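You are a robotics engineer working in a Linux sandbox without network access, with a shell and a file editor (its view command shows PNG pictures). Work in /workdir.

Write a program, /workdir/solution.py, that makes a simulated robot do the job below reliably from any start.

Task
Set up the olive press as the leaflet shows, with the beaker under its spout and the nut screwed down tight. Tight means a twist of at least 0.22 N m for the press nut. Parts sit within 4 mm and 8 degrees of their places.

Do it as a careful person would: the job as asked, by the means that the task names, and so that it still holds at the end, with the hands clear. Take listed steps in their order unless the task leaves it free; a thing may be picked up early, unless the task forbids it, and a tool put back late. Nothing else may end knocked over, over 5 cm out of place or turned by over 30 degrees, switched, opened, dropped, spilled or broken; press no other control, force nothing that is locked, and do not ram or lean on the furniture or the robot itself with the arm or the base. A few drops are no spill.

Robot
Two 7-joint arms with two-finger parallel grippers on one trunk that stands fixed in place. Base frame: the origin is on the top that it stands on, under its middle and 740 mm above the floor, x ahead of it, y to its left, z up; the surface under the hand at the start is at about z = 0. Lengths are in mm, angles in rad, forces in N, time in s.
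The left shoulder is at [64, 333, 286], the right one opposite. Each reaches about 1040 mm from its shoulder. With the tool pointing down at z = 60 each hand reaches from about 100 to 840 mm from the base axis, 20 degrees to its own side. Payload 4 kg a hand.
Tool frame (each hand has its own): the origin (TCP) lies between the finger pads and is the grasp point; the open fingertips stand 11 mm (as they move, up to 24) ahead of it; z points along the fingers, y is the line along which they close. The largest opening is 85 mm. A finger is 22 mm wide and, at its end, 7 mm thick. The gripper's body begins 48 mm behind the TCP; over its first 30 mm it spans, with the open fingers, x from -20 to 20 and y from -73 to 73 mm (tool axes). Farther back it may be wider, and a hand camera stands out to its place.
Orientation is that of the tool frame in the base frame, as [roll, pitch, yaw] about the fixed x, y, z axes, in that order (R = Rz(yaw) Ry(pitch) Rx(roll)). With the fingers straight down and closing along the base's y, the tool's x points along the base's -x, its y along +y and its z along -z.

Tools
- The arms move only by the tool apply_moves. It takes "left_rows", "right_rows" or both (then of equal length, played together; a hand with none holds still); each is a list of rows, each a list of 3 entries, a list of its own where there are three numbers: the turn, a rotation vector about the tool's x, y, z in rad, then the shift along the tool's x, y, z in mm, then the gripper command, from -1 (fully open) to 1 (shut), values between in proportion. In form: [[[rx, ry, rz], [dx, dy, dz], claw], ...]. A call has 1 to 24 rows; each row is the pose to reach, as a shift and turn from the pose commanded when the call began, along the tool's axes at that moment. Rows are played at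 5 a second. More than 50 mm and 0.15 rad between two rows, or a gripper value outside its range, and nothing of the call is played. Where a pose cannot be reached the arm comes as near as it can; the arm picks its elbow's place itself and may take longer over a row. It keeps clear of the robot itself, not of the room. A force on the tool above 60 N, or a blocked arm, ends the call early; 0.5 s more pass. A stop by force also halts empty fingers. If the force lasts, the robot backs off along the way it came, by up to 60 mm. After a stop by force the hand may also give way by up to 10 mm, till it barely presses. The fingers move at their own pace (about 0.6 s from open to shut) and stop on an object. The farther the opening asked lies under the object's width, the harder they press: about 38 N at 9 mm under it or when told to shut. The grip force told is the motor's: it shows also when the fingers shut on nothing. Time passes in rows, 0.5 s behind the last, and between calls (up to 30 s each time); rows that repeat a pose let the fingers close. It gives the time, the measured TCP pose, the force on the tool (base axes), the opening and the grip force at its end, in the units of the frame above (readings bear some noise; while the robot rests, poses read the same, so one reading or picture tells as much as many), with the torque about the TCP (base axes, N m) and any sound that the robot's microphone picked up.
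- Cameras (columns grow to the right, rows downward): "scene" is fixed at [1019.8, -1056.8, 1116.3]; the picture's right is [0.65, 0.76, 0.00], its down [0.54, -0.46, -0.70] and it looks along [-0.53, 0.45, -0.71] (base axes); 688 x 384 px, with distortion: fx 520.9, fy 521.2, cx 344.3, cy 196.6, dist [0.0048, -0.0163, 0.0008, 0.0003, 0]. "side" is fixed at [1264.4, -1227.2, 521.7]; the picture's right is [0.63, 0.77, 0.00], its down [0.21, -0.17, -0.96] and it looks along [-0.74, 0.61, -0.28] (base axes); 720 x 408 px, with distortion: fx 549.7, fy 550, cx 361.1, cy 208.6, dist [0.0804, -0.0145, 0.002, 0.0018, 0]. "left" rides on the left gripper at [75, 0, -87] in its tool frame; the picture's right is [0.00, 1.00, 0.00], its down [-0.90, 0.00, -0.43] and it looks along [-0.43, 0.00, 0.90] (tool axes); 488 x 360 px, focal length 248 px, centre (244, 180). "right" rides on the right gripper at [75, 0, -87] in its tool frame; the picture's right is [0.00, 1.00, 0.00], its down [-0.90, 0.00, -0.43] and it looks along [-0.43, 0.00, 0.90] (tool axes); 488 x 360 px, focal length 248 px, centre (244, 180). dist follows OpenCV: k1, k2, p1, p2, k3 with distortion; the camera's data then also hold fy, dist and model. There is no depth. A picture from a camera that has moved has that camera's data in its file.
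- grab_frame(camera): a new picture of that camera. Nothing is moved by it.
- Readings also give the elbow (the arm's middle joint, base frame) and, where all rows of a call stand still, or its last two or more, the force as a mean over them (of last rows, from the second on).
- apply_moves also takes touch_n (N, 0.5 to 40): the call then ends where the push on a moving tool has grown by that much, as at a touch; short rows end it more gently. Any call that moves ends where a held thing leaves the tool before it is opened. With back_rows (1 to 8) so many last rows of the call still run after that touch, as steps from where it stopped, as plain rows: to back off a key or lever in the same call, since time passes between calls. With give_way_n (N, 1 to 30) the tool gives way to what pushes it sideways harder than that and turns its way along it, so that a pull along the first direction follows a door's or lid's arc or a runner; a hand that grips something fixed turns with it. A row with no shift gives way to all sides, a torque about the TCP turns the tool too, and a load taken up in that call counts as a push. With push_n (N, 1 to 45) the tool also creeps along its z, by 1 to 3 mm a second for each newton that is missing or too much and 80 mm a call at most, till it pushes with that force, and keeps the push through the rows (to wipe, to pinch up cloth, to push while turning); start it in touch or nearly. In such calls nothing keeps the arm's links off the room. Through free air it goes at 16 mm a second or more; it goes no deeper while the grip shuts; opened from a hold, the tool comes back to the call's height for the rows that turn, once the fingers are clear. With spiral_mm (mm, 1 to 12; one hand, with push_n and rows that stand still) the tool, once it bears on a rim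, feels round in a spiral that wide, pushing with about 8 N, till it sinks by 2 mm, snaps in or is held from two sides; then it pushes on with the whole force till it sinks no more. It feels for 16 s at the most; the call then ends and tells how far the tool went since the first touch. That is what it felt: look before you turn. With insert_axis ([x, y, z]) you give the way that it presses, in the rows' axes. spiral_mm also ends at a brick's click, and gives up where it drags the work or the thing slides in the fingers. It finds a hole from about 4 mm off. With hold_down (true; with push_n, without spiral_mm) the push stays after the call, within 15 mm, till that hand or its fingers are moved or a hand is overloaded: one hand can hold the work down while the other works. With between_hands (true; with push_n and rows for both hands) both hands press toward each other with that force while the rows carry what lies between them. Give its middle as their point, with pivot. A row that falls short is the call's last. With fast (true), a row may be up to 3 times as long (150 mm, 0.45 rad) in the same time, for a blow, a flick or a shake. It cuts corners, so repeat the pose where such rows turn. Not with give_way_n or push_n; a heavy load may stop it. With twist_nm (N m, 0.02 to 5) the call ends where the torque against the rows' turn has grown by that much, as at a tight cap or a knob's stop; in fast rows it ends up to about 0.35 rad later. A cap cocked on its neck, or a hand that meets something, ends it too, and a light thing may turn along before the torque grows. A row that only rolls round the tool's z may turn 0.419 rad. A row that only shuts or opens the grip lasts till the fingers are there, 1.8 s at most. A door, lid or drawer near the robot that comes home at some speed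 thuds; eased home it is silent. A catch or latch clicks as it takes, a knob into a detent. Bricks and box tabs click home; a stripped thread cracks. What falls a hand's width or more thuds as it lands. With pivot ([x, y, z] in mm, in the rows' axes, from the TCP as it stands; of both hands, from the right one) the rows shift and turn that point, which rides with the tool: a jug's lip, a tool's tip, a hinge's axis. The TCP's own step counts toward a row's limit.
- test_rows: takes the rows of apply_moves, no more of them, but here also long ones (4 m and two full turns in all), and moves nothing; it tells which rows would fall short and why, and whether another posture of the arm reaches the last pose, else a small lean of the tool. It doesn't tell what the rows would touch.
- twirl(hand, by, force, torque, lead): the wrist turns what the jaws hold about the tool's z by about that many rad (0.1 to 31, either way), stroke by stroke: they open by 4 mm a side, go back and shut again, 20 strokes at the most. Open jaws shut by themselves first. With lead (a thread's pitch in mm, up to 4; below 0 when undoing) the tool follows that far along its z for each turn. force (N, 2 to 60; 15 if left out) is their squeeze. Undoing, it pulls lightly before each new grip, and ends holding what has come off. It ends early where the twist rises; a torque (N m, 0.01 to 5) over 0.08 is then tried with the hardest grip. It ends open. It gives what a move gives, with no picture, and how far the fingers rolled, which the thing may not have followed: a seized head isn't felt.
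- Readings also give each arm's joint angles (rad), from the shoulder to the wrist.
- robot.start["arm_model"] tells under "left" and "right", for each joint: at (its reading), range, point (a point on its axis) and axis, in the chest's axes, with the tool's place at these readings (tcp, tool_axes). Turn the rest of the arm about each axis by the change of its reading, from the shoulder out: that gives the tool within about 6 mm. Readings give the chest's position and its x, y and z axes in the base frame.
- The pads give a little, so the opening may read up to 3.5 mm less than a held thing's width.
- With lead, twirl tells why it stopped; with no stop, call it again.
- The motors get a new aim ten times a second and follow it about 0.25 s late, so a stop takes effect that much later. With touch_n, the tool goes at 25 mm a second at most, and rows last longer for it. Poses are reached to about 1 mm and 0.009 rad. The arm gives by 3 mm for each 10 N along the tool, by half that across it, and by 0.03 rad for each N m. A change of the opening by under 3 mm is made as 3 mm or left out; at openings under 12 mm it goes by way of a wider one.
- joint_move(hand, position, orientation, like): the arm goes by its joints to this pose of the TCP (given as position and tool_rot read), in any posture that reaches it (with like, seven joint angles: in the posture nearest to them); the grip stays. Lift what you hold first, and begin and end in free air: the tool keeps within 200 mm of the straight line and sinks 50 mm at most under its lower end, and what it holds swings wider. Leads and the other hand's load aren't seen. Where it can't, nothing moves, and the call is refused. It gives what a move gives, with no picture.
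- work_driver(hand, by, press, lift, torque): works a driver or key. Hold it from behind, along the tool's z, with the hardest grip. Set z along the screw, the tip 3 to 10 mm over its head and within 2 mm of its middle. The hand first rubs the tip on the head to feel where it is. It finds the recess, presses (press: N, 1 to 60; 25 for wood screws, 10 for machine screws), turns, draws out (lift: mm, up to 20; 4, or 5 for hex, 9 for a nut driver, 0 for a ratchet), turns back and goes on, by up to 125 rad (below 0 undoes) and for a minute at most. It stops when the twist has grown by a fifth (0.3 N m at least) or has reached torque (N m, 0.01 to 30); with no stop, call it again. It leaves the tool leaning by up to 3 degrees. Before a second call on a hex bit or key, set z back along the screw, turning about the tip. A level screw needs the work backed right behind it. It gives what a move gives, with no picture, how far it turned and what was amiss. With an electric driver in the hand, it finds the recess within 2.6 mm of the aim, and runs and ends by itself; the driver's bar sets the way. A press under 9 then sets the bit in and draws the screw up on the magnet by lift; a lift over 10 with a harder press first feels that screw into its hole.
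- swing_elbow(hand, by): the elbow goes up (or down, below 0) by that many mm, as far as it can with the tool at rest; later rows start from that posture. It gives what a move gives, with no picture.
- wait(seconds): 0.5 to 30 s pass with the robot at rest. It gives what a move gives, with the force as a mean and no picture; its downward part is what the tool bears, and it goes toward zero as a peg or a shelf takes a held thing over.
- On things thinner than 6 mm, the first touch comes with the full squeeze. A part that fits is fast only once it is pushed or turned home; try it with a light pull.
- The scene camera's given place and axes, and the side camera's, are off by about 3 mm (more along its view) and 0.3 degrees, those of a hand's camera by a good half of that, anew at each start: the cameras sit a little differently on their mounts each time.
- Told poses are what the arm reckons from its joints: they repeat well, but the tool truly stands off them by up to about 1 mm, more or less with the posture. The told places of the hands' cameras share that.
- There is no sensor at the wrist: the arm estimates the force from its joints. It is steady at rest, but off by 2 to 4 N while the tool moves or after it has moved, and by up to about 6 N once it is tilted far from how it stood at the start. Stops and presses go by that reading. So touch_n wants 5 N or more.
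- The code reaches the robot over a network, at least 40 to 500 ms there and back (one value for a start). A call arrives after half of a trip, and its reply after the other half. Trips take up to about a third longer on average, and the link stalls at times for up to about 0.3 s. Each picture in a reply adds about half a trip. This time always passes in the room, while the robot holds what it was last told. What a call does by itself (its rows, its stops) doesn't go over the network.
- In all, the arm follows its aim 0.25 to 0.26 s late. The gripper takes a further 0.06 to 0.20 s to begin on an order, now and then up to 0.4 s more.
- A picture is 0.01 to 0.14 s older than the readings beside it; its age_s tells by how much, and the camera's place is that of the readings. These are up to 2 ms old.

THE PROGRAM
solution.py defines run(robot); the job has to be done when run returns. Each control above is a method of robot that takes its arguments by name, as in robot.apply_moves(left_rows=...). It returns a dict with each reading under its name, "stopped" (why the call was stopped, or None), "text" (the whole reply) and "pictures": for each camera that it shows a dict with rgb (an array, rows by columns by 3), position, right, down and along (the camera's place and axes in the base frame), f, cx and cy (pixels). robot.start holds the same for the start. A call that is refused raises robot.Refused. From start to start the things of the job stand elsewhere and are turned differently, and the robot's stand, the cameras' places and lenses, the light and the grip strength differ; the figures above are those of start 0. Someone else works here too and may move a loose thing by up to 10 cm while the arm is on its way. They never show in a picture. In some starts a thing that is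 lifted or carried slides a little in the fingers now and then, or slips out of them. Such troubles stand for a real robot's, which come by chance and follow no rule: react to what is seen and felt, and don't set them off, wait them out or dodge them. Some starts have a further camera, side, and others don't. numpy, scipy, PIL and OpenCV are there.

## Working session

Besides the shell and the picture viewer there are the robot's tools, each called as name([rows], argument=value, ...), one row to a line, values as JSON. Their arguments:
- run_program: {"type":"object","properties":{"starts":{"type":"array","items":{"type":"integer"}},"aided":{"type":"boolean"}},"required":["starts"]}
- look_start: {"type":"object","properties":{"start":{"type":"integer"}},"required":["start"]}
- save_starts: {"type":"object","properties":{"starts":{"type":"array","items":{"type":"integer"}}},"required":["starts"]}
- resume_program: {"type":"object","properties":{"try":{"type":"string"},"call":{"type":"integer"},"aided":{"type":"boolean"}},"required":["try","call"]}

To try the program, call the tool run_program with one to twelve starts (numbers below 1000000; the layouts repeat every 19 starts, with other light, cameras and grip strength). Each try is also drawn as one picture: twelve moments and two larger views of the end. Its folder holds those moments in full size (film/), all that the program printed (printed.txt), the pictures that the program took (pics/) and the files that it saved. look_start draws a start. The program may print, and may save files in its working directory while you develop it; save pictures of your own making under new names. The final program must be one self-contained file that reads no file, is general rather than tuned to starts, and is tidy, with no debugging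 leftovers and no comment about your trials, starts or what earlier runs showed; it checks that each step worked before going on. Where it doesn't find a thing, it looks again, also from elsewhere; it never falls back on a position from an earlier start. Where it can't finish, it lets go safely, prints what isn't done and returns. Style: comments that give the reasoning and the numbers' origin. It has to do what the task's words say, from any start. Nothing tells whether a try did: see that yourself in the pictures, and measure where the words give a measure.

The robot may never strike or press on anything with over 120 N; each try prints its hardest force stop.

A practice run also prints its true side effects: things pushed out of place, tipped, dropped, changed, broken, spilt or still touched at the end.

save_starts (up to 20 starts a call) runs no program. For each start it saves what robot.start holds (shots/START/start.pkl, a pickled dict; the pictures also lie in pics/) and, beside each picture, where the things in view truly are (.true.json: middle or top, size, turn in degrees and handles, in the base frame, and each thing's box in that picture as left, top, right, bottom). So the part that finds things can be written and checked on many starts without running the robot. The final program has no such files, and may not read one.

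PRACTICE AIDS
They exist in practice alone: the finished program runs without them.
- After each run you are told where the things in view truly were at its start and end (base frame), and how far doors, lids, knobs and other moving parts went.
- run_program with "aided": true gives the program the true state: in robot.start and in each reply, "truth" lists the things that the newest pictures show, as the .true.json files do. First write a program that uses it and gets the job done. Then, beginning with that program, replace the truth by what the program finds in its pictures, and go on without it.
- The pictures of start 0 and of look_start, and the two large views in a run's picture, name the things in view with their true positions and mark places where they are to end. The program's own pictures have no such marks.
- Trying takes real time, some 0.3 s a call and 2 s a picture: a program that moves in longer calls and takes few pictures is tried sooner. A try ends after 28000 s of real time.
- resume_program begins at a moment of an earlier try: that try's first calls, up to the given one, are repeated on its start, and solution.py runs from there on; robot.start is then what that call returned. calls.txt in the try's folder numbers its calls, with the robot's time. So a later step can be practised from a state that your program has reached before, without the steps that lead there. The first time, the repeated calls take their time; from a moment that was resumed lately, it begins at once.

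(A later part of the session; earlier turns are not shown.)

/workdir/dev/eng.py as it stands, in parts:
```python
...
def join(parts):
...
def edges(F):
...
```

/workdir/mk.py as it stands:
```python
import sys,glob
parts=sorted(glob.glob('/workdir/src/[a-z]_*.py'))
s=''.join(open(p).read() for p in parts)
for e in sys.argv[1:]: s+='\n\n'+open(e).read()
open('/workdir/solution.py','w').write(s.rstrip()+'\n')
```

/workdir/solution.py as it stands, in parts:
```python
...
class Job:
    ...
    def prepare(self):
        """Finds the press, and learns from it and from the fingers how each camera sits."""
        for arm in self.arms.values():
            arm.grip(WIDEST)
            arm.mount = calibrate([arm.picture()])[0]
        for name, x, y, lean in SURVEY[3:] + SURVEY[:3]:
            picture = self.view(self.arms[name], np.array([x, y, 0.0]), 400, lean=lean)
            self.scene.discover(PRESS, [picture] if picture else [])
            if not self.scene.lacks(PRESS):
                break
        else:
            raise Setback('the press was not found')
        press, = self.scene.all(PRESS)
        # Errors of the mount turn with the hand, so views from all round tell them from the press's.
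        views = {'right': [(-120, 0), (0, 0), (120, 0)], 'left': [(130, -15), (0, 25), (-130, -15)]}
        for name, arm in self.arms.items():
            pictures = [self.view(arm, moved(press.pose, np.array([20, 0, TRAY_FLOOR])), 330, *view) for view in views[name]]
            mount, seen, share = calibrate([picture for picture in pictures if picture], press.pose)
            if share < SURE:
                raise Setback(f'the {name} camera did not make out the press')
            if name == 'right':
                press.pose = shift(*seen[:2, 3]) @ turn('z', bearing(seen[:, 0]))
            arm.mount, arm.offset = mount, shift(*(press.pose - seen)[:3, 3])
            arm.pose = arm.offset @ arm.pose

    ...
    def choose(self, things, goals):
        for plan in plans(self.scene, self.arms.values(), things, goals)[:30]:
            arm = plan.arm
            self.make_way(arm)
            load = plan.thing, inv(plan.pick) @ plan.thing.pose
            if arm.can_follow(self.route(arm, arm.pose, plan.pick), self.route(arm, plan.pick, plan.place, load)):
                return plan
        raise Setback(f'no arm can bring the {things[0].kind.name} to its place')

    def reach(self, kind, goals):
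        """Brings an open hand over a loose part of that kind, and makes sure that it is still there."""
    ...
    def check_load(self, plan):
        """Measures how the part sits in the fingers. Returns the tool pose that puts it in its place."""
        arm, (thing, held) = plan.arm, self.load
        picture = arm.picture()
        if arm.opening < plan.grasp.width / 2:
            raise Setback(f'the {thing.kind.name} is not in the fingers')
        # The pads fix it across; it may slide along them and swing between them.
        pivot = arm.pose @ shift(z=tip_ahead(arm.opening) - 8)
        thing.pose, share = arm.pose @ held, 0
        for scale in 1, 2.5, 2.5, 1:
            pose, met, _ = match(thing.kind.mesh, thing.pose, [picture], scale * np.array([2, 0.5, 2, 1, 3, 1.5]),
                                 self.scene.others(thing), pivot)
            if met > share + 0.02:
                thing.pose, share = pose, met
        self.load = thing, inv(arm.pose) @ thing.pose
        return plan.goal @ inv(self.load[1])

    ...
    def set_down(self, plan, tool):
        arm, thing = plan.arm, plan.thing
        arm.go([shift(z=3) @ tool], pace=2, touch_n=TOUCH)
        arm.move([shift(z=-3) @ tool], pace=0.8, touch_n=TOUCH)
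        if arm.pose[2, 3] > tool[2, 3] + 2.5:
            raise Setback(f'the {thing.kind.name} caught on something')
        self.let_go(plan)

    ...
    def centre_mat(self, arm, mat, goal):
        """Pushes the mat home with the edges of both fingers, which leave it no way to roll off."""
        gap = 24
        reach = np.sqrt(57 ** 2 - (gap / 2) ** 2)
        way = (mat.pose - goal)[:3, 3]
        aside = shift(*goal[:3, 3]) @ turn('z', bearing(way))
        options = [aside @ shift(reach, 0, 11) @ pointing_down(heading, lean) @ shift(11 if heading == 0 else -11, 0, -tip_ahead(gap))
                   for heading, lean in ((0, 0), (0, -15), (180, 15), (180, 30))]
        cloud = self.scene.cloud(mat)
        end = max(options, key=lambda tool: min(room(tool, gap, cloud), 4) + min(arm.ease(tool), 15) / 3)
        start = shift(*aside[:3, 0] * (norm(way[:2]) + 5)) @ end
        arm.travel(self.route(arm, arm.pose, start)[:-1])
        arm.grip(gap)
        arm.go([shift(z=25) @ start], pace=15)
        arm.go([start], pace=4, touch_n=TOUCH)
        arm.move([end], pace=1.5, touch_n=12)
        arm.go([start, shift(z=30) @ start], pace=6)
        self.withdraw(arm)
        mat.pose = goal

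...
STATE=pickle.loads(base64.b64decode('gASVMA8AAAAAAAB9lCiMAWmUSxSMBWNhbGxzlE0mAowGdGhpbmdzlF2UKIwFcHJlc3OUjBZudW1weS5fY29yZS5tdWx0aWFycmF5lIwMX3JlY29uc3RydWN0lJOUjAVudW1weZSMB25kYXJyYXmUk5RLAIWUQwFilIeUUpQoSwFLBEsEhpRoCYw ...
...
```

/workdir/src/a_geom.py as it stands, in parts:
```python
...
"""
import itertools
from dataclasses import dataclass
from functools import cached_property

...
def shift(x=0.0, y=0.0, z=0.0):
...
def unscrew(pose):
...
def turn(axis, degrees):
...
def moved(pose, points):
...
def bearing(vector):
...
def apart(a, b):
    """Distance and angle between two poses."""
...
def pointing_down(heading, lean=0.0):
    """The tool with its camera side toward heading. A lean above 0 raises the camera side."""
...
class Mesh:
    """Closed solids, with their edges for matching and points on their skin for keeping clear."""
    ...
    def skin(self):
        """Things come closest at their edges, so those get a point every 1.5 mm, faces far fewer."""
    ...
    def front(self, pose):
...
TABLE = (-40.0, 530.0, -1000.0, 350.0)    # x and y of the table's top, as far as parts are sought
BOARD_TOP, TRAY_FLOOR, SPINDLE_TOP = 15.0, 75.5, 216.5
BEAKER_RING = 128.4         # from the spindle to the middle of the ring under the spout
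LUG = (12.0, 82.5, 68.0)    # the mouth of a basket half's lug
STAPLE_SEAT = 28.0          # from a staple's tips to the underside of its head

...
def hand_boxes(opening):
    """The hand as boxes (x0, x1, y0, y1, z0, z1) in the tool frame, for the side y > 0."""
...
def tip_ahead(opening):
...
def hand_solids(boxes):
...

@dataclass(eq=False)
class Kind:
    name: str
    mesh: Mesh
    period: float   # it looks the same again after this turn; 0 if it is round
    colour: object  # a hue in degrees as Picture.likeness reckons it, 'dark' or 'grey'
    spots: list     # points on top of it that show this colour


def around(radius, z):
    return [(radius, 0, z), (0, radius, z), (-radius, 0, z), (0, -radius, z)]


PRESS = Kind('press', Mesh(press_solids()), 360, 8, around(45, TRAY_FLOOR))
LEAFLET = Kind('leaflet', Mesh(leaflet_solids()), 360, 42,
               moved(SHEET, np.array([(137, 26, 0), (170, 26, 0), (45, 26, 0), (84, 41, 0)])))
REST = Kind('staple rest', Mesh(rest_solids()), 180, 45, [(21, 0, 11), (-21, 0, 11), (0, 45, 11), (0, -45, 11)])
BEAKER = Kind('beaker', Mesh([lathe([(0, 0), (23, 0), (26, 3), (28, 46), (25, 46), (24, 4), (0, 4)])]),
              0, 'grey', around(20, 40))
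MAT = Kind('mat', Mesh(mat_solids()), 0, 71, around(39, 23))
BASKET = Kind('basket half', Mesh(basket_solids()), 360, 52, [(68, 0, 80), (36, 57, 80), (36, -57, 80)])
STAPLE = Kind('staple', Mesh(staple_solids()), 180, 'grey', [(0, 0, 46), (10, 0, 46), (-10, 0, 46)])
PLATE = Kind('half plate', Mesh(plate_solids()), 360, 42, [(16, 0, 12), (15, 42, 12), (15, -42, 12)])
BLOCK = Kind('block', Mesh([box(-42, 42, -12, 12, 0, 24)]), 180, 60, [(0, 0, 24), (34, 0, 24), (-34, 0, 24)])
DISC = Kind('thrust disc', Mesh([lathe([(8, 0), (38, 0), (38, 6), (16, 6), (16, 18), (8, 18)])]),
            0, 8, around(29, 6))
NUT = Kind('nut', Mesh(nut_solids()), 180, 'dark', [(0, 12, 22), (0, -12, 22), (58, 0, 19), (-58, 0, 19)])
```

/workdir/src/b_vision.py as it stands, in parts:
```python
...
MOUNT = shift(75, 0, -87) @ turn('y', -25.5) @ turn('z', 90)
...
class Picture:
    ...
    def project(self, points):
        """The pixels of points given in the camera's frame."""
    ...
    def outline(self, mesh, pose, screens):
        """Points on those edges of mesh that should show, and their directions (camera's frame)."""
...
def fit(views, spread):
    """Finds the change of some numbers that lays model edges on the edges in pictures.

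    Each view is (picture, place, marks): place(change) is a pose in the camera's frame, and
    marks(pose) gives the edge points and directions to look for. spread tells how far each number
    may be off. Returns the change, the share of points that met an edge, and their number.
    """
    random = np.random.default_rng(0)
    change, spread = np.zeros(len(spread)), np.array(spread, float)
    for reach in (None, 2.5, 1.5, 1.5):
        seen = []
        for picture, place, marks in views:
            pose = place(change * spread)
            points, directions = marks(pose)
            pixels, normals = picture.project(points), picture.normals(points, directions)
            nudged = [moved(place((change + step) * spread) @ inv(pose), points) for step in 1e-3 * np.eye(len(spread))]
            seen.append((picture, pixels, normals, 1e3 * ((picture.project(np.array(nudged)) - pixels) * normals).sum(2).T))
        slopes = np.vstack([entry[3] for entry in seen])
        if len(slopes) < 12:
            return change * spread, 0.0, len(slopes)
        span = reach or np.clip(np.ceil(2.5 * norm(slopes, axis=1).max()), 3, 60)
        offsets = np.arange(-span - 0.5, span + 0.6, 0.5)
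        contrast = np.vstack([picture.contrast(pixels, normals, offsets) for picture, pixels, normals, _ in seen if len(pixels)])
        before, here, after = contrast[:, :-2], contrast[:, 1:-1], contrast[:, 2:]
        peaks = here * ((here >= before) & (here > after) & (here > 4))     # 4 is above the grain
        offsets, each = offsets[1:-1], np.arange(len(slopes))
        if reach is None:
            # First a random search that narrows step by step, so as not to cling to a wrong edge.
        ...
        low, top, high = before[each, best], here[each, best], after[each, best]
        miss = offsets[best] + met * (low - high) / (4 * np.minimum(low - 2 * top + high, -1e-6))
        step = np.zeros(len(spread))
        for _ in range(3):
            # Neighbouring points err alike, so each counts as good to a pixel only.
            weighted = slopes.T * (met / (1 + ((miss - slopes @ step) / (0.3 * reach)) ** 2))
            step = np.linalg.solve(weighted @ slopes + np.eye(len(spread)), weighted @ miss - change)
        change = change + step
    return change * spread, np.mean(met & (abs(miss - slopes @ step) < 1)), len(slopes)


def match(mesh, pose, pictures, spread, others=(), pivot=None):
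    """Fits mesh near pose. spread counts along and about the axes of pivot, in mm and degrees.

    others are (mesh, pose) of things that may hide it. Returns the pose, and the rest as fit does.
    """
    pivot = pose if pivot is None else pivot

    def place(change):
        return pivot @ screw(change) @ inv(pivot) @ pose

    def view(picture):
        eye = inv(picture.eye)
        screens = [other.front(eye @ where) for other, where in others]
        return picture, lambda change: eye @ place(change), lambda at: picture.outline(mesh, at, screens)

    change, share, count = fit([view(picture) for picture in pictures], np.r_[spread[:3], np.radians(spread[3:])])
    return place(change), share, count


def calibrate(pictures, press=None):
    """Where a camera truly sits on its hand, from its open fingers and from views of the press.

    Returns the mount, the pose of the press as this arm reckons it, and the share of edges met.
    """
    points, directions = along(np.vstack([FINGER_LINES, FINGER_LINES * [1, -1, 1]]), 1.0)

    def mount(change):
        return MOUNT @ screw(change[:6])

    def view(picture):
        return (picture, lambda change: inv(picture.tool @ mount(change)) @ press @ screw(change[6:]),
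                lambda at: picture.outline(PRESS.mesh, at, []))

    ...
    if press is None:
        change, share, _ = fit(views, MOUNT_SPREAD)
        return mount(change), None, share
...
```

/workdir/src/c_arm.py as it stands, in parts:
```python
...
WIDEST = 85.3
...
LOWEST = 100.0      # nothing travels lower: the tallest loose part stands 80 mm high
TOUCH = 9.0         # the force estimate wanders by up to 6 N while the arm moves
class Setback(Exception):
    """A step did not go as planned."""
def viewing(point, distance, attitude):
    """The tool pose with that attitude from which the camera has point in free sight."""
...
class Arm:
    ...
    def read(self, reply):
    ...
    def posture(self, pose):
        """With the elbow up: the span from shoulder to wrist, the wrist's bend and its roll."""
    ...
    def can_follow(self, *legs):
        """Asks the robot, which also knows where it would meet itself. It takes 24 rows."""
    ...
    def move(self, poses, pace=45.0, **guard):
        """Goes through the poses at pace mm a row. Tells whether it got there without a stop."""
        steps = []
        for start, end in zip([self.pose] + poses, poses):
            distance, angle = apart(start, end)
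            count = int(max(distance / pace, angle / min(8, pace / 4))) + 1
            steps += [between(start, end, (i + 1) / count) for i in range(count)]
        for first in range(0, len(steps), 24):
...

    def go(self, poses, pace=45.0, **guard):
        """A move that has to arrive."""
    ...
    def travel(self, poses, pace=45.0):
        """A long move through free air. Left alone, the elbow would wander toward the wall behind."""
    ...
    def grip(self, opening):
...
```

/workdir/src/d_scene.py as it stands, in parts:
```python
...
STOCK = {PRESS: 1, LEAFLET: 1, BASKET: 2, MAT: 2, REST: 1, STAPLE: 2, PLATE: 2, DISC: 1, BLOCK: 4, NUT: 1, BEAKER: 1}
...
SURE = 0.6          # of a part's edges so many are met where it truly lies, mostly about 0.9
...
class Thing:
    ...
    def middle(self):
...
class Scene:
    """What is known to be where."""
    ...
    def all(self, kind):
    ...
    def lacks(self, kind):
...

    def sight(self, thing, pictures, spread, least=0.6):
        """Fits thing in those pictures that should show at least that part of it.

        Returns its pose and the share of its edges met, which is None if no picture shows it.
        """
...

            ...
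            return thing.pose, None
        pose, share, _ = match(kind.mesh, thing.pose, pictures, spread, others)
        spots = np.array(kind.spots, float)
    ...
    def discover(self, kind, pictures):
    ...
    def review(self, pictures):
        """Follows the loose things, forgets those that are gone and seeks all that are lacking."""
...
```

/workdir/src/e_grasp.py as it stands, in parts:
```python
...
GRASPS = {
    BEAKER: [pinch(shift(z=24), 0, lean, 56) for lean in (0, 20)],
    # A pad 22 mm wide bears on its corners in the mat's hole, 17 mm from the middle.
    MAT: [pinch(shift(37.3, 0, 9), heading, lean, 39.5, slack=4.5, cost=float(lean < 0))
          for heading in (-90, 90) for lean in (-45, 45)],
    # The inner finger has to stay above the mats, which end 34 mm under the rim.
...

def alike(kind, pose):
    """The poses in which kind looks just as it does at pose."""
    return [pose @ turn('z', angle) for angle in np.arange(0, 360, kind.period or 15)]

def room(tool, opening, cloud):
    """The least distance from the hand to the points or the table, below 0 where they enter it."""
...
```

```bash
cd /workdir; cp -r src src_old1; python3 - <<'EOF'
import re
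def sub(f,a,b,n=1):
    s=open(f).read();assert s.count(a)>=1,(f,a);open(f,'w').write(s.replace(a,b) if n==0 else s.replace(a,b,n))
A='src/a_geom.py'
sub(A,"BOARD_TOP, TRAY_FLOOR, SPINDLE_TOP = 15.0, 75.5, 216.5","BOARD_TOP, TRAY_FLOOR, SPINDLE_TOP = 15.7, 75.2, 216.5")
sub(A,"STAPLE_SEAT = 28.0          # from a staple's tips to the underside of its head","STAPLE_SEAT = 26.0          # from a staple's tips to the underside of its head")
sub(A,"import itertools\n","import itertools\nfrom collections import Counter\n")
B='src/b_vision.py'
sub(B,'''def calibrate(pictures''','''def track(mesh, pose, pictures, spread, others, pivot=None):
    """Fits mesh ever farther from pose. A farther fit counts only if it meets clearly more edges."""
    share = -1
    for scale in 0.5, 1, 2.5, 2.5, 1:
        found, met, _ = match(mesh, pose, pictures, scale * np.array(spread), others, pivot)
        if met > share + 0.03:
            pose, share = found, met
    return pose, share


def calibrate(pictures''')
D='src/d_scene.py'
sub(D,'''    def sight(self, thing, pictures, spread, least=0.6):
        """Fits thing in those pictures that should show at least that part of it.
''','''    def sight(self, thing, pictures, spread, least=0.6, fitter=match):
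        """Fits thing in those pictures that should show at least that part of it.
''')
sub(D,"pose, share, _ = match(kind.mesh, thing.pose, pictures, spread, others)","pose, share = fitter(kind.mesh, thing.pose, pictures, spread, others)")
sub(B,"found, met, _ = match(","found, met = match(")
sub(B,'''    change, share, count = fit([view''','''    change, share = fit([view''')
sub(B,"return place(change), share, count","return place(change), share")
sub(B,"Returns the pose, and the rest as fit does.","Returns the pose and the share met.")
sub(B,"Returns the change, the share of points that met an edge, and their number.","Returns the change, and the share of points that met an edge.")
sub(B,"return change * spread, 0.0, len(slopes)","return change * spread, 0.0")
sub(B,", np.mean(met & (abs(miss - slopes @ step) < 1)), len(slopes)",", np.mean(met & (abs(miss - slopes @ step) < 1))")
sub(B,"change, share, _ = fit(","change, share = fit(",0)
E='src/e_grasp.py'
s=open(E).read()
i=s.index('@dataclass(eq=False)\nclass Plan')
s=s[:i]+'''@dataclass(eq=False)
class Plan:
    arm: Arm
    thing: Thing
    grasp: Grasp
    opening: float
    spin: np.ndarray            # which of the thing's like poses the grasp counts from
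    goal: np.ndarray
    merit: float
    origin: np.ndarray = None   # where the thing was taken from
    held: np.ndarray = None     # its pose in the tool frame while it is in the fingers

    @property
    def pick(self):
        return self.thing.pose @ self.spin @ self.grasp.tool

    @property
    def place(self):
        return self.goal @ self.grasp.tool


def plans(scene, arms, things, goals):
    """The ways to bring one of the things to one of the goals."""
    kind, found = things[0].kind, []
    clearing = max(SPINDLE_TOP + 25 - goal[2, 3] for goal in goals)

    def near(thing, pose):
        cloud = scene.cloud(thing)
        return cloud[norm(cloud[:, :2] - pose[:2, 3], axis=1) < 280]

    def best(arm, grasp, poses, rise, merit):
        eases = [min(arm.ease(shift(z=z) @ pose @ grasp.tool) for z in (0, rise)) for pose in poses]
        rated = [(merit(pose @ grasp.tool) + np.interp(ease, [2, 12, 25], [0, 2.5, 3]), i)
                 for i, (pose, ease) in enumerate(zip(poses, eases)) if ease > 2]
        return [(value, poses[i]) for value, i in sorted(rated, reverse=True)[:2]]

    for thing in things:
        here, there = near(thing, thing.pose), near(thing, goals[0])
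        for arm, grasp in itertools.product(arms, GRASPS[kind]):
            opening = grasp.opening if thing.loose else grasp.release      # the press leaves no room for more
            places = best(arm, grasp, goals, clearing, lambda tool: min(room(tool, grasp.release, there), 5))
            picks = places and best(arm, grasp, alike(thing.pose, kind.period), LOWEST,
                                    lambda tool: np.interp(room(tool, opening, here), [-30, 3, 12], [-30, 3, 6]))
            found += [Plan(arm, thing, grasp, opening, inv(thing.pose) @ start, goal, a + b - grasp.cost)
                      for (a, start), (b, goal) in itertools.product(picks, places)]
    return found

'''
s=s.replace('''def alike(kind, pose):
    """The poses in which kind looks just as it does at pose."""
    return [pose @ turn('z', angle) for angle in np.arange(0, 360, kind.period or 15)]''','''def alike(pose, period):
    """The poses in which a part with that period looks just as it does at pose."""
    return [pose @ turn('z', angle) for angle in np.arange(0, 360, period or 15)]''')
open(E,'w').write(s)
EOF
cat > src/f_job.py <<'EOF'

# -------------------------------------------------------------------------------------------- job

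# Seen from 400 mm, these points cover the table: each with the arm that looks at it.
SURVEY = [('left', 280, 120), ('left', 380, -80), ('left', 180, -80),
          ('right', 350, -420), ('right', 380, -680), ('right', 180, -680)]
PARKED = {'left': shift(350, 330, 400) @ pointing_down(0), 'right': shift(350, -740, 400) @ pointing_down(-55)}
HAND_POINTS = Mesh(hand_solids(hand_boxes(WIDEST)[[0, 2, 4, 6, 8, 9, 10]])).skin[::25]
MAT_ASIDE = 9.0     # so far off the middle a mat leaves room for a finger beside the spindle
NUT_SEAT = TRAY_FLOOR + 124     # the top of the thrust disc
CRANK = 36.0        # at this radius the shut fingers fit between the nut's hub and the balls of its bar
TIGHT = 0.55        # N m: still over 0.22 if the force reads 4 N high and bears on the fingers' inner edge

# The leaflet's steps in their order: the parts, and their places over the middle of the tray's floor.
# The heights add up from the parts: mats 23, plates 12, blocks 24.
STEPS = [
    ('beaker', BEAKER, [shift(BEAKER_RING, 0, BOARD_TOP - TRAY_FLOOR)]),
    ('lower mat', MAT, [shift()]),
    ('upper mat', MAT, [shift(z=23)]),
    ('basket', BASKET, [turn('z', 180), shift()]),
    ('staples', STAPLE, [shift(0, y, LUG[2] - STAPLE_SEAT) for y in (LUG[1], -LUG[1])]),
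    ('half plates', PLATE, [shift(z=46) @ turn('z', angle) for angle in (180, 0)]),
    ('lower blocks', BLOCK, [shift(0, y, 58) for y in (31, -31)]),
    ('upper blocks', BLOCK, [turn('z', 90) @ shift(0, y, 82) for y in (31, -31)]),
    ('thrust disc', DISC, [shift(z=106)]),
    ('nut', NUT, [shift(z=SPINDLE_TOP - 6.5 - TRAY_FLOOR)])]     # the spindle's tip has no thread


@dataclass(eq=False)
class Place:
    kind: Kind
    pose: np.ndarray
    thing: Thing = None     # what has been put there
    slack: float = 2.2      # well inside the 4 mm allowed, as the cameras err by up to 1 mm

    @property
    def period(self):
        return 0 if self.kind is NUT else self.kind.period

    def misfit(self, pose):
        """By how much the worst point of the thing lies off where it would be at pose."""
        relative = inv(pose) @ self.thing.pose
        yaw = bearing(relative[:, 0])
        spin = round(yaw / self.period) * self.period if self.period else yaw
        points = self.kind.mesh.points
        return norm(moved(relative @ turn('z', -spin), points) - points, axis=1).max()

    @property
    def filled(self):
        return self.thing is not None and self.misfit(self.pose) < self.slack


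class Job:
    def __init__(self, robot):
        self.robot, self.scene = robot, Scene()
        self.arms = {name: Arm(robot, name) for name in ('right', 'left')}
        self.arm = self.arms['right']   # the one at work
        self.plan = None                # the carry under way
        self.misses = Counter()         # how often an arm has failed with a grasp

    @property
    def press(self):
        return self.scene.all(PRESS)[0].pose

    # ---------------------------------------------------------------------------- getting about

    def route(self, arm, start, end, thing=None, held=None):
        body = HAND_POINTS if thing is None else np.vstack([HAND_POINTS, moved(held, thing.kind.mesh.skin[::12])])
        return arm.route(start, end, body, self.scene.cloud(thing)[::6])

    def park(self, arm):
        if apart(arm.pose, PARKED[arm.name])[0] > 20:
            arm.travel(self.route(arm, arm.pose, PARKED[arm.name]))

    def use(self, arm):
        """Only one arm at a time is over the parts."""
        for other in self.arms.values():
            if other is not arm:
                self.park(other)
        self.arm = arm

    def withdraw(self):
        self.arm.go(self.route(self.arm, self.arm.pose, self.arm.pose)[:1], pace=15)
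        self.arm.grip(WIDEST)

    def view(self, name, point, distance, heading=0, lean=0):
        """A list with a picture of point, empty if that arm cannot get there. heading counts from its reach."""
        arm, point = self.arms[name], np.array(point, float)
        self.use(arm)
        attitude = pointing_down(bearing(point - arm.shoulder) + heading, lean)
        path = self.route(arm, arm.pose, viewing(point, distance, attitude))
        if not arm.can_follow(path):
            return []
        arm.travel(path)
        return [arm.picture()]

    # ---------------------------------------------------------------------------------- looking

    def prepare(self):
        """Finds the press, and learns from it and from the fingers how each camera sits."""
        for arm in self.arms.values():
            arm.grip(WIDEST)
            arm.mount = calibrate([arm.picture()])[0]
        for name, x, y in SURVEY[3:] + SURVEY[:3]:
            self.scene.discover(PRESS, self.view(name, (x, y, 0), 400))
            if not self.scene.lacks(PRESS):
                break
        else:
            raise Setback('the press was not found')
        press, = self.scene.all(PRESS)
        # Errors of the mount turn with the hand, so views from all round tell them from the press's.
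        views = {'right': [(-120, 0), (0, 0), (120, 0)], 'left': [(130, -15), (0, 25), (-130, -15)]}
        for name, arm in self.arms.items():
            tray = moved(press.pose, np.array([20, 0, TRAY_FLOOR]))
            mount, seen, share = calibrate(sum((self.view(name, tray, 330, *view) for view in views[name]), []), press.pose)
            if share < SURE:
                raise Setback(f'the {name} camera did not make out the press')
            if name == 'right':
                press.pose = shift(*seen[:2, 3]) @ turn('z', bearing(seen[:, 0]))
            arm.mount, arm.offset = mount, shift(*(press.pose - seen)[:3, 3])
            arm.pose = arm.offset @ arm.pose
        self.survey()

    def survey(self):
        pictures = sum((self.view(name, (x, y, 0), 400) for name, x, y in SURVEY), [])
        # One more, toward the back, for the leaflet and what stands close before it.
        self.scene.review(pictures + self.view('right', (100, -640, 80), 340, 75, -15))

    def lacking(self):
        return [kind for kind in STOCK if kind is not LEAFLET and self.scene.lacks(kind)]

    def search(self):
        """Looks for what has gone: round the hand first, and then all over the table."""
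        x, y = self.arm.pose[:2, 3]
        self.scene.review([self.arm.picture()])
        for ahead, aside in (0, 0), (40, 90), (40, -90):
            if self.lacking():
                self.scene.review(self.view(self.arm.name, (x + ahead, y + aside, 0), 380))
        if self.lacking():
            self.survey()

    def inspect(self, place, pictures, fresh):
        """Measures the part at place. Before it is found wanting, it is seen from two more sides."""
        thing, expected, spread = place.thing, place.thing.pose, (2, 2, 1, 1, 1, 2)
        thing.pose, share = self.scene.sight(thing, pictures, spread, 0.2 if fresh else 0.5, track)
        if share is None and not fresh or share and share > SURE and place.misfit(expected) < place.slack:
            return
        thing.pose = expected
        pictures = sum((self.view('right', thing.middle, 300, heading) for heading in (-60, 60)), pictures)
        thing.pose, share = self.scene.sight(thing, pictures, spread, 0.2, track)
        if not share or share < SURE:
            self.scene.things.remove(thing)
            place.thing = None
            raise Setback(f'the {thing.kind.name} is not where it was put')

    # ------------------------------------------------------------------------ picking and placing

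    def choose(self, things, goals):
        options = plans(self.scene, self.arms.values(), things, goals)
        for plan in sorted(options, key=lambda plan: 1.5 * self.misses[plan.arm, plan.grasp] - plan.merit)[:30]:
            arm = plan.arm
            self.use(arm)
            if arm.can_follow(self.route(arm, arm.pose, plan.pick),
                              self.route(arm, plan.pick, plan.place, plan.thing, inv(plan.pick) @ plan.thing.pose)):
                return plan
        raise Setback(f'no arm can bring the {things[0].kind.name} to its place')

    def sidestep(self, thing, pose):
        """The shift that takes a thing at pose out from under the spout, which overhangs the beaker by 13 mm."""
        under = thing.kind is BEAKER and apart(pose, self.press @ shift(BEAKER_RING, 0, BOARD_TOP))[0] < 30
        return shift(*22 * under * self.press[:3, 0])

    def take(self, things, goals):
        plan = self.choose(things, goals)
        arm, thing = plan.arm, plan.thing
        arm.travel(self.route(arm, arm.pose, plan.pick)[:-1])
        known, planned = list(self.scene.things), thing.pose
        self.scene.review([arm.picture()])
        if self.scene.things != known or apart(thing.pose, planned)[0] > 6:
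            raise Setback('something has been moved')
        self.plan, pick = plan, plan.pick
        arm.grip(plan.opening)
        arm.go([shift(z=min(arm.pose[2, 3] - pick[2, 3], 45)) @ pick], touch_n=None if thing.loose else TOUCH)
        arm.go([pick], pace=4, touch_n=TOUCH)
        arm.grip(0)
        plan.origin, plan.held, thing.loose = thing.pose @ plan.spin, inv(plan.grasp.tool), False
        outside = self.sidestep(thing, plan.origin)
        arm.go([shift(z=3) @ pick, shift(z=3) @ outside @ pick, shift(z=30) @ outside @ pick], pace=6, touch_n=2 * TOUCH)
        self.check_load()

    def holding(self):
        return self.plan is not None and self.plan.held is not None and self.arm.opening > 3

    def check_load(self):
        """Measures how the part sits in the fingers. Returns the tool pose that puts it at its goal."""
        arm, plan, thing = self.arm, self.plan, self.plan.thing
        picture = arm.picture()
        if not self.holding():
            raise Setback(f'the {thing.kind.name} is not in the fingers')
        # The pads fix it across; it may slide along them and swing between them.
        thing.pose, share = track(thing.kind.mesh, arm.pose @ plan.held, [picture], (2, 0.5, 2, 1, 3, 1.5),
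                                  self.scene.others(thing), arm.pose @ shift(z=tip_ahead(arm.opening) - 8))
        if share < SURE:
            raise Setback(f'the {thing.kind.name} does not sit in the fingers as it should')
        plan.held = inv(arm.pose) @ thing.pose
        tool, cloud = plan.goal @ inv(plan.held), self.scene.cloud(thing)
        if room(tool, plan.grasp.release, cloud) < min(0, room(plan.place, plan.grasp.release, cloud) - 2):
            raise Setback(f'the {thing.kind.name} has slid too far for the hand to get in with it')
        return tool

    def set_down(self):
        """Carries the part to its goal, with a look at it above the press and one just before it lands."""
        arm, plan, thing = self.arm, self.plan, self.plan.thing
        outside = self.sidestep(thing, plan.goal)
        arm.travel(self.route(arm, arm.pose, outside @ plan.goal @ inv(plan.held), thing, plan.held)[:-1], pace=30)
        tool = self.check_load()
        arm.go([shift(z=arm.pose[2, 3] - tool[2, 3]) @ outside @ tool], pace=10)
        arm.go([shift(z=4) @ outside @ tool, shift(z=4) @ tool], pace=4, touch_n=TOUCH)
        tool = self.check_load()
        arm.go([shift(z=3) @ tool], pace=2, touch_n=TOUCH)
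        arm.move([shift(z=-3) @ tool], pace=0.8, touch_n=TOUCH)
        if self.holding() and arm.pose[2, 3] > tool[2, 3] + 3.5:
            raise Setback(f'the {thing.kind.name} caught on something')

    def let_go(self, pose):
        """Leaves the part, which is taken to lie at pose."""
        arm, plan = self.arm, self.plan
        arm.grip(max(plan.grasp.release, arm.opening + 4))
        plan.thing.pose, self.plan = pose, None
        arm.go([shift(z=32) @ arm.pose], pace=5)
        self.withdraw()

    def put_back(self):
        """Returns the part to where it was taken from, level if the hand has room for that."""
        arm, plan, thing = self.arm, self.plan, self.plan.thing
        tool = plan.origin @ inv(plan.held)
        if min(room(tool, plan.grasp.release, self.scene.cloud(thing)), arm.ease(tool)) < 0:
            tool = plan.origin @ plan.grasp.tool
        outside = self.sidestep(thing, arm.pose @ plan.held)
        arm.move([outside @ arm.pose], pace=4, touch_n=TOUCH)
        arm.travel(self.route(arm, arm.pose, tool, thing, plan.held)[:-1], pace=30)
        arm.move([shift(z=-3) @ tool], pace=3, touch_n=TOUCH)
        thing.loose = norm((plan.origin - self.press)[:2, 3]) > 140
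        self.let_go(plan.origin)

    def centre_mat(self, place):
        """Pushes the mat home with the edges of both fingers, which leave it no way to roll off."""
        arm, mat, gap = self.arm, place.thing, 24
        way = (mat.pose - place.pose)[:3, 3]
        aside = shift(*place.pose[:3, 3]) @ turn('z', bearing(way))
        rim = aside @ shift(np.sqrt(57 ** 2 - (gap / 2) ** 2), 0, 11)
        options = [rim @ pointing_down(heading, lean) @ shift(11 if heading == 0 else -11, 0, -tip_ahead(gap))
                   for heading, lean in ((0, 0), (0, -15), (180, 15), (180, 30))]
        cloud = self.scene.cloud(mat)
        end = max(options, key=lambda tool: min(room(tool, gap, cloud), 4) + min(arm.ease(tool), 15) / 3)
        start = shift(*aside[:3, 0] * (norm(way[:2]) + 5)) @ end
        arm.travel(self.route(arm, arm.pose, start)[:-1])
        arm.grip(gap)
        arm.go([shift(z=25) @ start], pace=15)
        arm.go([start], pace=4, touch_n=TOUCH)
        arm.move([end], pace=1.5, touch_n=12)
        arm.go([start, shift(z=30) @ start], pace=6)
        mat.pose = place.pose
        self.withdraw()

    # ------------------------------------------------------------------------------------ steps

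    def goals(self, place):
        """The poses at which a part for that place may be let go."""
        pose = place.pose
        if place.kind is STAPLE:    # its legs have under 2 mm of play in the lugs, so it goes where they are
            lugs = np.vstack([moved(half.pose, np.array([LUG, LUG * np.array([1, -1, 1])])) for half in self.scene.all(BASKET)])
            one, other = lugs[np.argsort(norm(lugs - pose[:3, 3], axis=1))[:2]]
            pose = shift(*(one + other)[:2] / 2, pose[2, 3]) @ turn('z', bearing(one - other))
        return [goal @ shift(MAT_ASIDE * (place.kind is MAT)) for goal in alike(pose, place.period)]

    def fill(self, place):
        """Brings a part to the place, or sets right the one that lies there."""
        if place.kind is MAT and place.thing:
            return self.centre_mat(place)
        if place.thing:
            place.slack = min(place.slack + 0.5, 3.5)       # trying again is not worth the last millimetre
        things = [place.thing] if place.thing else [thing for thing in self.scene.all(place.kind) if thing.loose]
        if not things:
            raise Setback(f'no {place.kind.name} is in sight')
        self.take(things, self.goals(place))
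        self.set_down()
        place.thing, pose = self.plan.thing, self.plan.goal
        if place.kind is NUT:       # half a turn under a light push starts it on the thread
            self.arm.go([self.arm.pose @ turn('z', angle) for angle in (60, 120)], push_n=6)
            pose = shift(*pose[:3, 3]) @ turn('z', bearing((self.arm.pose @ self.plan.held)[:, 0]))
        self.let_go(pose)

    def free_hand(self):
        """Leaves the hand open and above the parts, whatever it was at."""
        plan = self.plan
        if plan and (self.holding() or plan.held is None):
            self.misses[plan.arm, plan.grasp] += 1
        if self.holding():
            self.put_back()
        elif plan and plan.held is not None:
            self.scene.things.remove(plan.thing)
        self.plan = None
        self.withdraw()

    def complete(self, places):
        """Works at the places of one step until all are seen to be filled."""
        for _ in range(6 + 2 * len(places)):
            place = next((place for place in places if not place.filled), None)
            if place is None:
                return
            try:
                self.fill(place)
                picture = self.arm.picture()
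                for other in places:
                    if other.thing:
                        self.inspect(other, [picture], other is place)
            except Setback as setback:
                print(f'Setback: {setback}.')
                self.free_hand()
                for other in places:
                    if other.thing not in self.scene.things:
                        other.thing = None
                self.search()
        if not all(place.filled for place in places):
            raise Setback(f'the {places[0].kind.name} could not be brought to its place')

    def tighten(self, nut):
        """Winds the nut down by its bar with the shut fingers, until it bears a twist of TIGHT."""
        arm, spindle = self.arms['right'], shift(*self.press[:2, 3], NUT_SEAT + 4 + tip_ahead(0))
        attitude = pointing_down(bearing(spindle[:3, 3] - arm.shoulder))

        def at(angle):
            return spindle @ turn('z', angle) @ shift(CRANK) @ turn('z', -angle) @ attitude

        self.use(arm)
        angle = bearing(nut.pose[:, 0]) + 90
        arm.travel(self.route(arm, arm.pose, at(angle))[:-1])
        arm.grip(0)
        arm.go([at(angle)], pace=4, touch_n=TOUCH)
        unloaded, twist = arm.force, 0
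        for _ in range(4):
            # The thread's lead is 2 mm, so the 11 mm down to the disc take under six turns.
            if arm.move([at(angle - step) for step in np.arange(7.5, 7 * 360, 7.5)], pace=10, touch_n=12):
                break
            # A stop may be a false alarm. The arm gives 1 mm to 2 N, so a firm nut answers this with 25 N.
            angle = bearing((arm.pose - spindle)[:, 3])
            arm.move([at(angle - 12), at(angle - 24)], pace=2)
            arm.read(self.robot.wait(seconds=1))
            twist = np.cross((arm.pose - spindle)[:3, 3], arm.force - unloaded)[2] / 1000
            angle = bearing((arm.pose - spindle)[:, 3])
            if twist > TIGHT:
                break
        arm.move([at(angle + 20), at(angle + 40)], pace=6)
        self.withdraw()
        # The fingers' edge met the bar some 25 degrees ahead of their middle.
        nut.pose = shift(*spindle[:2, 3], NUT_SEAT) @ turn('z', angle - 25)
        pictures = self.view('right', nut.middle, 200)
        nut.pose, share = self.scene.sight(nut, pictures, (0.5, 0.5, 2, 0.5, 0.5, 8), 0.2, track)
        if twist < TIGHT or not share or share < SURE or nut.pose[2, 3] > NUT_SEAT + 3:
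            raise Setback('the nut did not come down tight on the disc')

    def finish(self):
        self.free_hand()
        for arm in self.arms.values():
            self.park(arm)


def run(robot):
    job, undone = Job(robot), [name for name, _, _ in STEPS] + ['tightening']
    try:
        job.prepare()
        for name, kind, poses in STEPS:
            job.complete([Place(kind, job.press @ shift(z=TRAY_FLOOR) @ pose) for pose in poses])
            undone.remove(name)
        job.tighten(*job.scene.all(NUT))
        print('The press is set up and its nut is tight.')
    except (Setback, robot.Refused) as setback:
        print(f'Stopped: {setback}. Not done: {", ".join(undone)}.')
    try:
        job.finish()
    except (Setback, robot.Refused) as setback:
        print(f'The arms are not parked: {setback}.')
EOF
python3 - <<'EOF'
f='/workdir/src/c_arm.py';s=open(f).read()
s=s.replace('''        steps = []
        for start, end in zip([self.pose] + poses, poses):
            distance, angle = apart(start, end)
            count = int(max(distance / pace, angle / min(8, pace / 4))) + 1
''','''        steps, guard = [], {name: value for name, value in guard.items() if value}
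        for start, end in zip([self.pose] + poses, poses):
            distance, angle = apart(start, end)
            count = int(max(distance / pace, angle / min(8, pace / 4))) + 1
''')
open(f,'w').write(s)
EOF
cat > dev/hooks.py <<'EOF'
# ---- development hooks
import pickle,time,traceback,sys as _sys
np.set_printoptions(suppress=True,precision=1,linewidth=200)
_log=open('log.txt','w');_n=[0];CALLS=[0];CLOCK=[0]
def log(*a): _print('[%d %.0fs]'%(CALLS[0],CLOCK[0]),*a,file=_log,flush=True)
_print=print
def print(*a): log('PRINT',*a);_print(*a)
def P6(T): u=unscrew(T);return np.r_[u[:3],np.degrees(u[3:])]
class Spy:
    def __init__(s,r): s.r=r;s.start=r.start;s.Refused=r.Refused
    def __getattr__(s,n):
        def f(**k):
            CALLS[0]+=1
            try: out=getattr(s.r,n)(**k)
            except s.r.Refused as e: log('REFUSED',n,str(e)[:200]);raise
            CLOCK[0]=out.get('clock',CLOCK[0])
            if n=='test_rows' and 'fall short' in out['text']: log('  test:',out['text'][:260].replace('\n',' '))
            if n in('apply_moves','wait','swing_elbow'):
                a='left' if 'left_rows' in k or k.get('hand')=='left' else 'right'
                g={x:y for x,y in k.items() if not x.endswith('_rows')}
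                snd=[l for l in out['text'].split('\n') if 'sound' in l.lower() or 'heard' in l.lower()]
                if out['stopped'] or snd or VERBOSE or out[a+'_elbow'][0]<-110 or out[a+'_joint angles'][5]<0:
                    log('   ',a[0],len(k.get(a+'_rows',[])),g or '',np.array(out[a+'_position']),'F',np.array(out[a+'_wrist_force']),'el',np.round(out[a+'_elbow']),'w',out[a+'_gripper_width'],out[a+'_grip_force'],(out['stopped'] or '')[:70],*snd)
            return out
        return f
VERBOSE=False
def overlay(p,items,name):
    im=cv2.resize(p.rgb[:,:,::-1],None,fx=2,fy=2,interpolation=cv2.INTER_CUBIC);im=((im/255.)**.75*255).astype(np.uint8).copy()
    for mesh,T,others in items:
        e=inv(p.eye);pts,_=p.outline(mesh,e@T,[m.front(e@w) for m,w in others])
        for u,v in p.project(pts)[::2]: cv2.circle(im,(int((2*u+.5)*16),int((2*v+.5)*16)),12,(0,255,0),-1,cv2.LINE_AA,4)
    cv2.imwrite('o%03d_%s.jpg'%(CALLS[0],name.replace(' ','_')),im)
_pic=Arm.picture;LAST=[None]
def _picture(s):
    p=LAST[0]=_pic(s);pickle.dump(dict(tool=p.tool,mount=s.mount,opening=s.opening,f=p.focus,c=p.middle+.5,png=cv2.imencode('.png',p.rgb)[1]),open('p%03d.pkl'%CALLS[0],'wb'));return p
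Arm.picture=_picture
_match=match
FITS=[]
def match(*a,**k): r=_match(*a,**k);FITS.append(r[1]);return r
def hook(cls,name,after):
    f=getattr(cls,name)
    def g(s,*a,**k):
        r=None
        try: r=f(s,*a,**k);return r
        finally:
            try: after(s,r,*a,**k)
            except Exception: log('HOOK',traceback.format_exc())
    setattr(cls,name,g)
def _ch(j,p,*a):
    if p is None: return
    c=j.scene.cloud(p.thing);log('plan',p.thing.kind.name,p.arm.name,'at',p.thing.pose[:3,3],'lean',round(np.degrees(np.arcsin(p.grasp.tool[2,0]))),'room %.1f/%.1f ease %d/%d'%(room(p.pick,p.opening,c),room(p.place,p.grasp.release,c),p.arm.ease(p.pick),p.arm.ease(p.place)))
hook(Job,'choose',_ch)
def shares(): return np.round(100*np.array(FITS[-5:])).astype(int)
def _cl(j,r,*a,**k):
    p=j.plan
    log('  held',P6(p.held@p.grasp.tool),'share',shares(),'w',p.arm.opening);overlay(LAST[0],[(p.thing.kind.mesh,p.thing.pose,j.scene.others(p.thing))],'held')
hook(Job,'check_load',_cl)
def _in(j,r,pl,pics,fresh):
    t=pl.thing
    if t is None: log('  inspect LOST',shares());overlay(LAST[0],[],'insp');return
    log('  inspect',t.kind.name,'fresh' if fresh else 'other',P6(inv(j.press)@t.pose),'misfit %.1f'%pl.misfit(pl.pose),'share',shares(),'' if LAST[0] is pics[0] else 'SECOND LOOK');overlay(LAST[0],[(t.kind.mesh,t.pose,j.scene.others(t))],'insp')
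hook(Job,'inspect',_in)
_rev=Scene.review
def _review(s,P,*a,**k):
    b={t:t.pose for t in s.things};_rev(s,P,*a,**k)
    d=dict(gone=[(t.kind.name,b[t][:2,3].round().tolist()) for t in b if t not in s.things],new=[(t.kind.name,t.pose[:3,3].round().tolist()) for t in s.things if t not in b],moved=[(t.kind.name,round(float(apart(t.pose,b[t])[0]),1)) for t in s.things if t in b and apart(t.pose,b[t])[0]>2.5],lacks=[k.name for k in STOCK if s.lacks(k)])
    if len(d['new'])>8: d['new']=len(d['new'])
    if any(d.values()): log('  review',len(P),{k:v for k,v in d.items() if v})
    if len(P)==1: overlay(P[0],[(t.kind.mesh,t.pose,s.others(t)) for t in s.things],'rev')
Scene.review=_review
def save(j):
    i=_n[0];_n[0]+=1
    pickle.dump(dict(i=i,calls=CALLS[0],things=[(t.kind.name,t.pose,t.loose) for t in j.scene.things],arm=j.arm.name,arms={n:(a.mount,a.offset,a.claw) for n,a in j.arms.items()}),open('state%02d.pkl'%i,'wb'));log('STATE',i)
def _pr(j,r): log('press',P6(j.press),[(a.offset[:3,3],P6(inv(MOUNT)@a.mount)) for a in j.arms.values()]);save(j)
hook(Job,'prepare',_pr)
hook(Job,'complete',lambda j,r,*a:save(j))
def _ti(j,r,nut): log('nut',P6(inv(j.press)@nut.pose),shares());overlay(LAST[0],[(nut.kind.mesh,nut.pose,[])],'nut')
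hook(Job,'tighten',_ti)
_t0=Job.tighten
def _t1(j,nut):
    global VERBOSE
    VERBOSE=True
    try: _t0(j,nut)
    finally: VERBOSE=False
Job.tighten=_t1
KINDS={k.name:k for k in list(STOCK)+list(GRASPS)}
def restore(j,d):
    j.scene.things=[Thing(KINDS[n],np.array(T),l) for n,T,l in d['things']];CALLS[0]=d['calls'];_n[0]=d['i']+1;j.arm=j.arms[d.get('arm','right')]
    for n,a in j.arms.items():
        a.mount,a.offset,a.claw=d['arms'][n];a.read(j.robot.start)
    del STEPS[:d['i']]
_run=run
def run(robot):
    if 'STATE' in globals(): Job.prepare=lambda j:restore(j,STATE)
    try: _run(Spy(robot))
    except Exception as e: log(traceback.format_exc());_print('CRASH',repr(e))
EOF
python3 mk.py dev/hooks.py; python3 -m pyflakes solution.py 2>&1 | head; cd /tmp && python3 -c "
import sys;sys.path.insert(0,'/workdir');import solution"
```

```text
python3.13: No module named pyflakes
```

```bash
cd /workdir; cat > dev/ed.py <<'EOF'
def sub(f,a,b,n=1):
    f='/workdir/'+f;s=open(f).read();assert s.count(a)>=1,(f,a);assert n==0 or s.count(a)==1,('many',a);open(f,'w').write(s.replace(a,b))
A,B,C,D,E,F=['src/'+x+'.py' for x in 'a_geom b_vision c_arm d_scene e_grasp f_job'.split()]
EOF
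PYTHONPATH=dev python3 - <<'EOF'
from ed import *
sub(C,"steps, guard = [], {name: value for name, value in guard.items() if value}","steps = []")
sub(F,'''        arm.go([shift(z=min(arm.pose[2, 3] - pick[2, 3], 45)) @ pick], touch_n=None if thing.loose else TOUCH)
        arm.go([pick], pace=4, touch_n=TOUCH)
''','''        arm.go([shift(z=arm.pose[2, 3] - pick[2, 3]) @ pick, pick], pace=5, touch_n=TOUCH)
''')
sub(F,'''        return [goal @ shift(MAT_ASIDE * (place.kind is MAT)) for goal in alike(pose, place.period)]
''','''        goals = alike(pose, place.period)
        if place.kind is MAT:
            return [goal @ shift(MAT_ASIDE) for goal in goals]
        if place.kind is NUT:       # the wrist has to have the first turn of it in hand
            return [goal for goal in goals if all(arm.posture(goal @ GRASPS[NUT][0].tool)[2] > 0 for arm in self.arms.values())]
        return goals
''')
sub(F,"for angle in (60, 120)], push_n=6)","for angle in (75, 150)], push_n=6)")
sub(F,"# half a turn under a light push starts it on the thread","# a part of a turn under a light push starts it on the thread")
EOF
python3 mk.py dev/hooks.py
```

```text
(no output)
```

run_program(starts=[41,43])

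```text
start 41: the program ran to its end; ended at 1250 s after 873 calls; force stops 0; side effects: none; picture: runs/017_start41/film.png
truly, at the start (base frame, mm): oil beaker middle [159.0, -725.0, 23.0], turned 84.0 degrees; filled press mat middle [434.0, -498.0, 12.0], turned 96.0 degrees; filled press mat middle [397.0, -698.0, 12.0], turned 88.0 degrees; basket half middle [171.0, -544.0, 40.0], turned 97.0 degrees; basket staple middle [298.0, -572.0, 37.0], turned 102.0 degrees; half plate middle [456.0, -106.0, 16.0], turned 84.0 degrees; basket half middle [86.0, -171.0, 40.0], turned 82.0 degrees; basket staple middle [287.0, -517.0, 37.0], turned 102.0 degrees; half plate middle [352.0, 127.0, 16.0], turned 91.0 degrees; press block middle [323.0, -140.0, 12.0], turned 101.0 degrees; press block middle [266.0, -78.0, 12.0], turned 77.0 degrees; press block middle [276.0, -18.0, 12.0], turned 89.0 degrees; press block middle [334.0, 27.0, 12.0], turned 95.0 degrees; thrust disc middle [276.0, -685.0, 9.0], turned 89.0 degrees; press nut middle [184.0, 100.0, 11.0], turned 164.0 degrees; staple rest middle [292.0, -545.0, 20.0], turned 102.0 degrees
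truly, at the end (base frame, mm): oil beaker middle [373.0, -299.0, 39.0], turned 39.0 degrees; filled press mat middle [245.0, -298.0, 87.0], turned 55.0 degrees; filled press mat middle [246.0, -300.0, 110.0], turned 106.0 degrees; basket half middle [282.0, -298.0, 115.0], turned -90.0 degrees; basket staple middle [208.0, -607.0, 4.0], turned -155.0 degrees; half plate middle [456.0, -106.0, 16.0], turned 84.0 degrees; basket half middle [208.0, -300.0, 115.0], turned 91.0 degrees; basket staple middle [133.0, 13.0, 4.0], turned 153.0 degrees; half plate middle [352.0, 127.0, 16.0], turned 91.0 degrees; press block middle [323.0, -140.0, 12.0], turned 101.0 degrees; press block middle [266.0, -78.0, 12.0], turned 77.0 degrees; press block middle [276.0, -18.0, 12.0], turned 89.0 degrees; press block middle [334.0, 27.0, 12.0], turned 95.0 degrees; thrust disc middle [276.0, -685.0, 9.0], turned 89.0 degrees; press nut middle [184.0, 100.0, 11.0], turned 164.0 degrees; staple rest middle [292.0, -545.0, 20.0], turned 102.0 degrees
Setback: the right arm did not arrive (stopped in row 6 (right hand): the held thing left the tool; the commanded pose is now the measured one).
Setback: the right arm did not arrive (stopped in row 13 (right hand): the force on the tool changed by as much as was asked; the commanded pose now lies on the row's line, as far along as the tool got).
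Setback: the left arm did not arrive (stopped in row 13 (left hand): the force on the tool changed by as much as was asked; the commanded pose now lies on the row's line, as far along as the tool got).
Setback: the right arm did not arrive (stopped in row 12 (right hand): the force on the tool changed by as much as was asked; the commanded pose now lies on the row's line, as far along as the tool got).
Setback: the staple is not in the fingers.
Setback: no staple is in sight.
Setback: no staple is in sight.
Setback: no staple is in sight.
Setback: no staple is in sight.
Setback: no staple is in sight.
Stopped: the staple could not be brought to its place. Not done: staples, half plates, lower blocks, upper blocks, thrust disc, nut, tightening.

start 43: the program ran to its end; ended at 832 s after 460 calls; force stops 0; side effects: none; picture: runs/017_start43/film.png
truly, at the start (base frame, mm): oil beaker middle [219.0, -747.0, 23.0], turned 99.0 degrees; filled press mat middle [419.0, -498.0, 12.0], turned 97.0 degrees; filled press mat middle [432.0, -702.0, 12.0], turned 104.0 degrees; basket half middle [193.0, -555.0, 40.0], turned 87.0 degrees; basket staple middle [300.0, -507.0, 37.0], turned 107.0 degrees; half plate middle [430.0, -100.0, 16.0], turned 101.0 degrees; basket half middle [219.0, -68.0, 40.0], turned 96.0 degrees; basket staple middle [284.0, -453.0, 37.0], turned 107.0 degrees; half plate middle [443.0, 52.0, 16.0], turned 112.0 degrees; press block middle [323.0, -142.0, 12.0], turned 98.0 degrees; press block middle [325.0, -82.0, 12.0], turned 94.0 degrees; press block middle [327.0, -26.0, 12.0], turned 94.0 degrees; press block middle [330.0, 43.0, 12.0], turned 113.0 degrees; thrust disc middle [295.0, -636.0, 9.0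], turned 101.0 degrees; press nut middle [276.0, 120.0, 11.0], turned -166.0 degrees; staple rest middle [292.0, -480.0, 20.0], turned 107.0 degrees
truly, at the end (base frame, mm): oil beaker middle [374.0, -300.0, 39.0], turned 99.0 degrees; filled press mat middle [246.0, -300.0, 87.0], turned 171.0 degrees; filled press mat middle [247.0, -300.0, 110.0], turned 120.0 degrees; basket half middle [283.0, -300.0, 115.0], turned -90.0 degrees; basket staple middle [302.0, -514.0, 63.0], turned 105.0 degrees; half plate middle [430.0, -100.0, 16.0], turned 101.0 degrees; basket half middle [208.0, -301.0, 115.0], turned 90.0 degrees; basket staple middle [284.0, -453.0, 37.0], turned 107.0 degrees; half plate middle [443.0, 52.0, 16.0], turned 112.0 degrees; press block middle [323.0, -142.0, 12.0], turned 98.0 degrees; press block middle [325.0, -82.0, 12.0], turned 94.0 degrees; press block middle [327.0, -26.0, 12.0], turned 94.0 degrees; press block middle [330.0, 43.0, 12.0], turned 113.0 degrees; thrust disc middle [295.0, -636.0, 9.0], turned 101.0 degrees; press nut middle [276.0, 120.0, 11.0], turned -166.0 degrees
Setback: the right arm did not arrive (stopped in row 12 (right hand): the force on the tool changed by as much as was asked; the commanded pose now lies on the row's line, as far along as the tool got).
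Setback: something has been moved.
Setback: something has been moved.
Setback: something has been moved.
Setback: something has been moved.
Setback: something has been moved.
Setback: something has been moved.
Setback: something has been moved.
Setback: something has been moved.
Setback: something has been moved.
Stopped: the staple could not be brought to its place. Not done: staples, half plates, lower blocks, upper blocks, thrust disc, nut, tightening.
```

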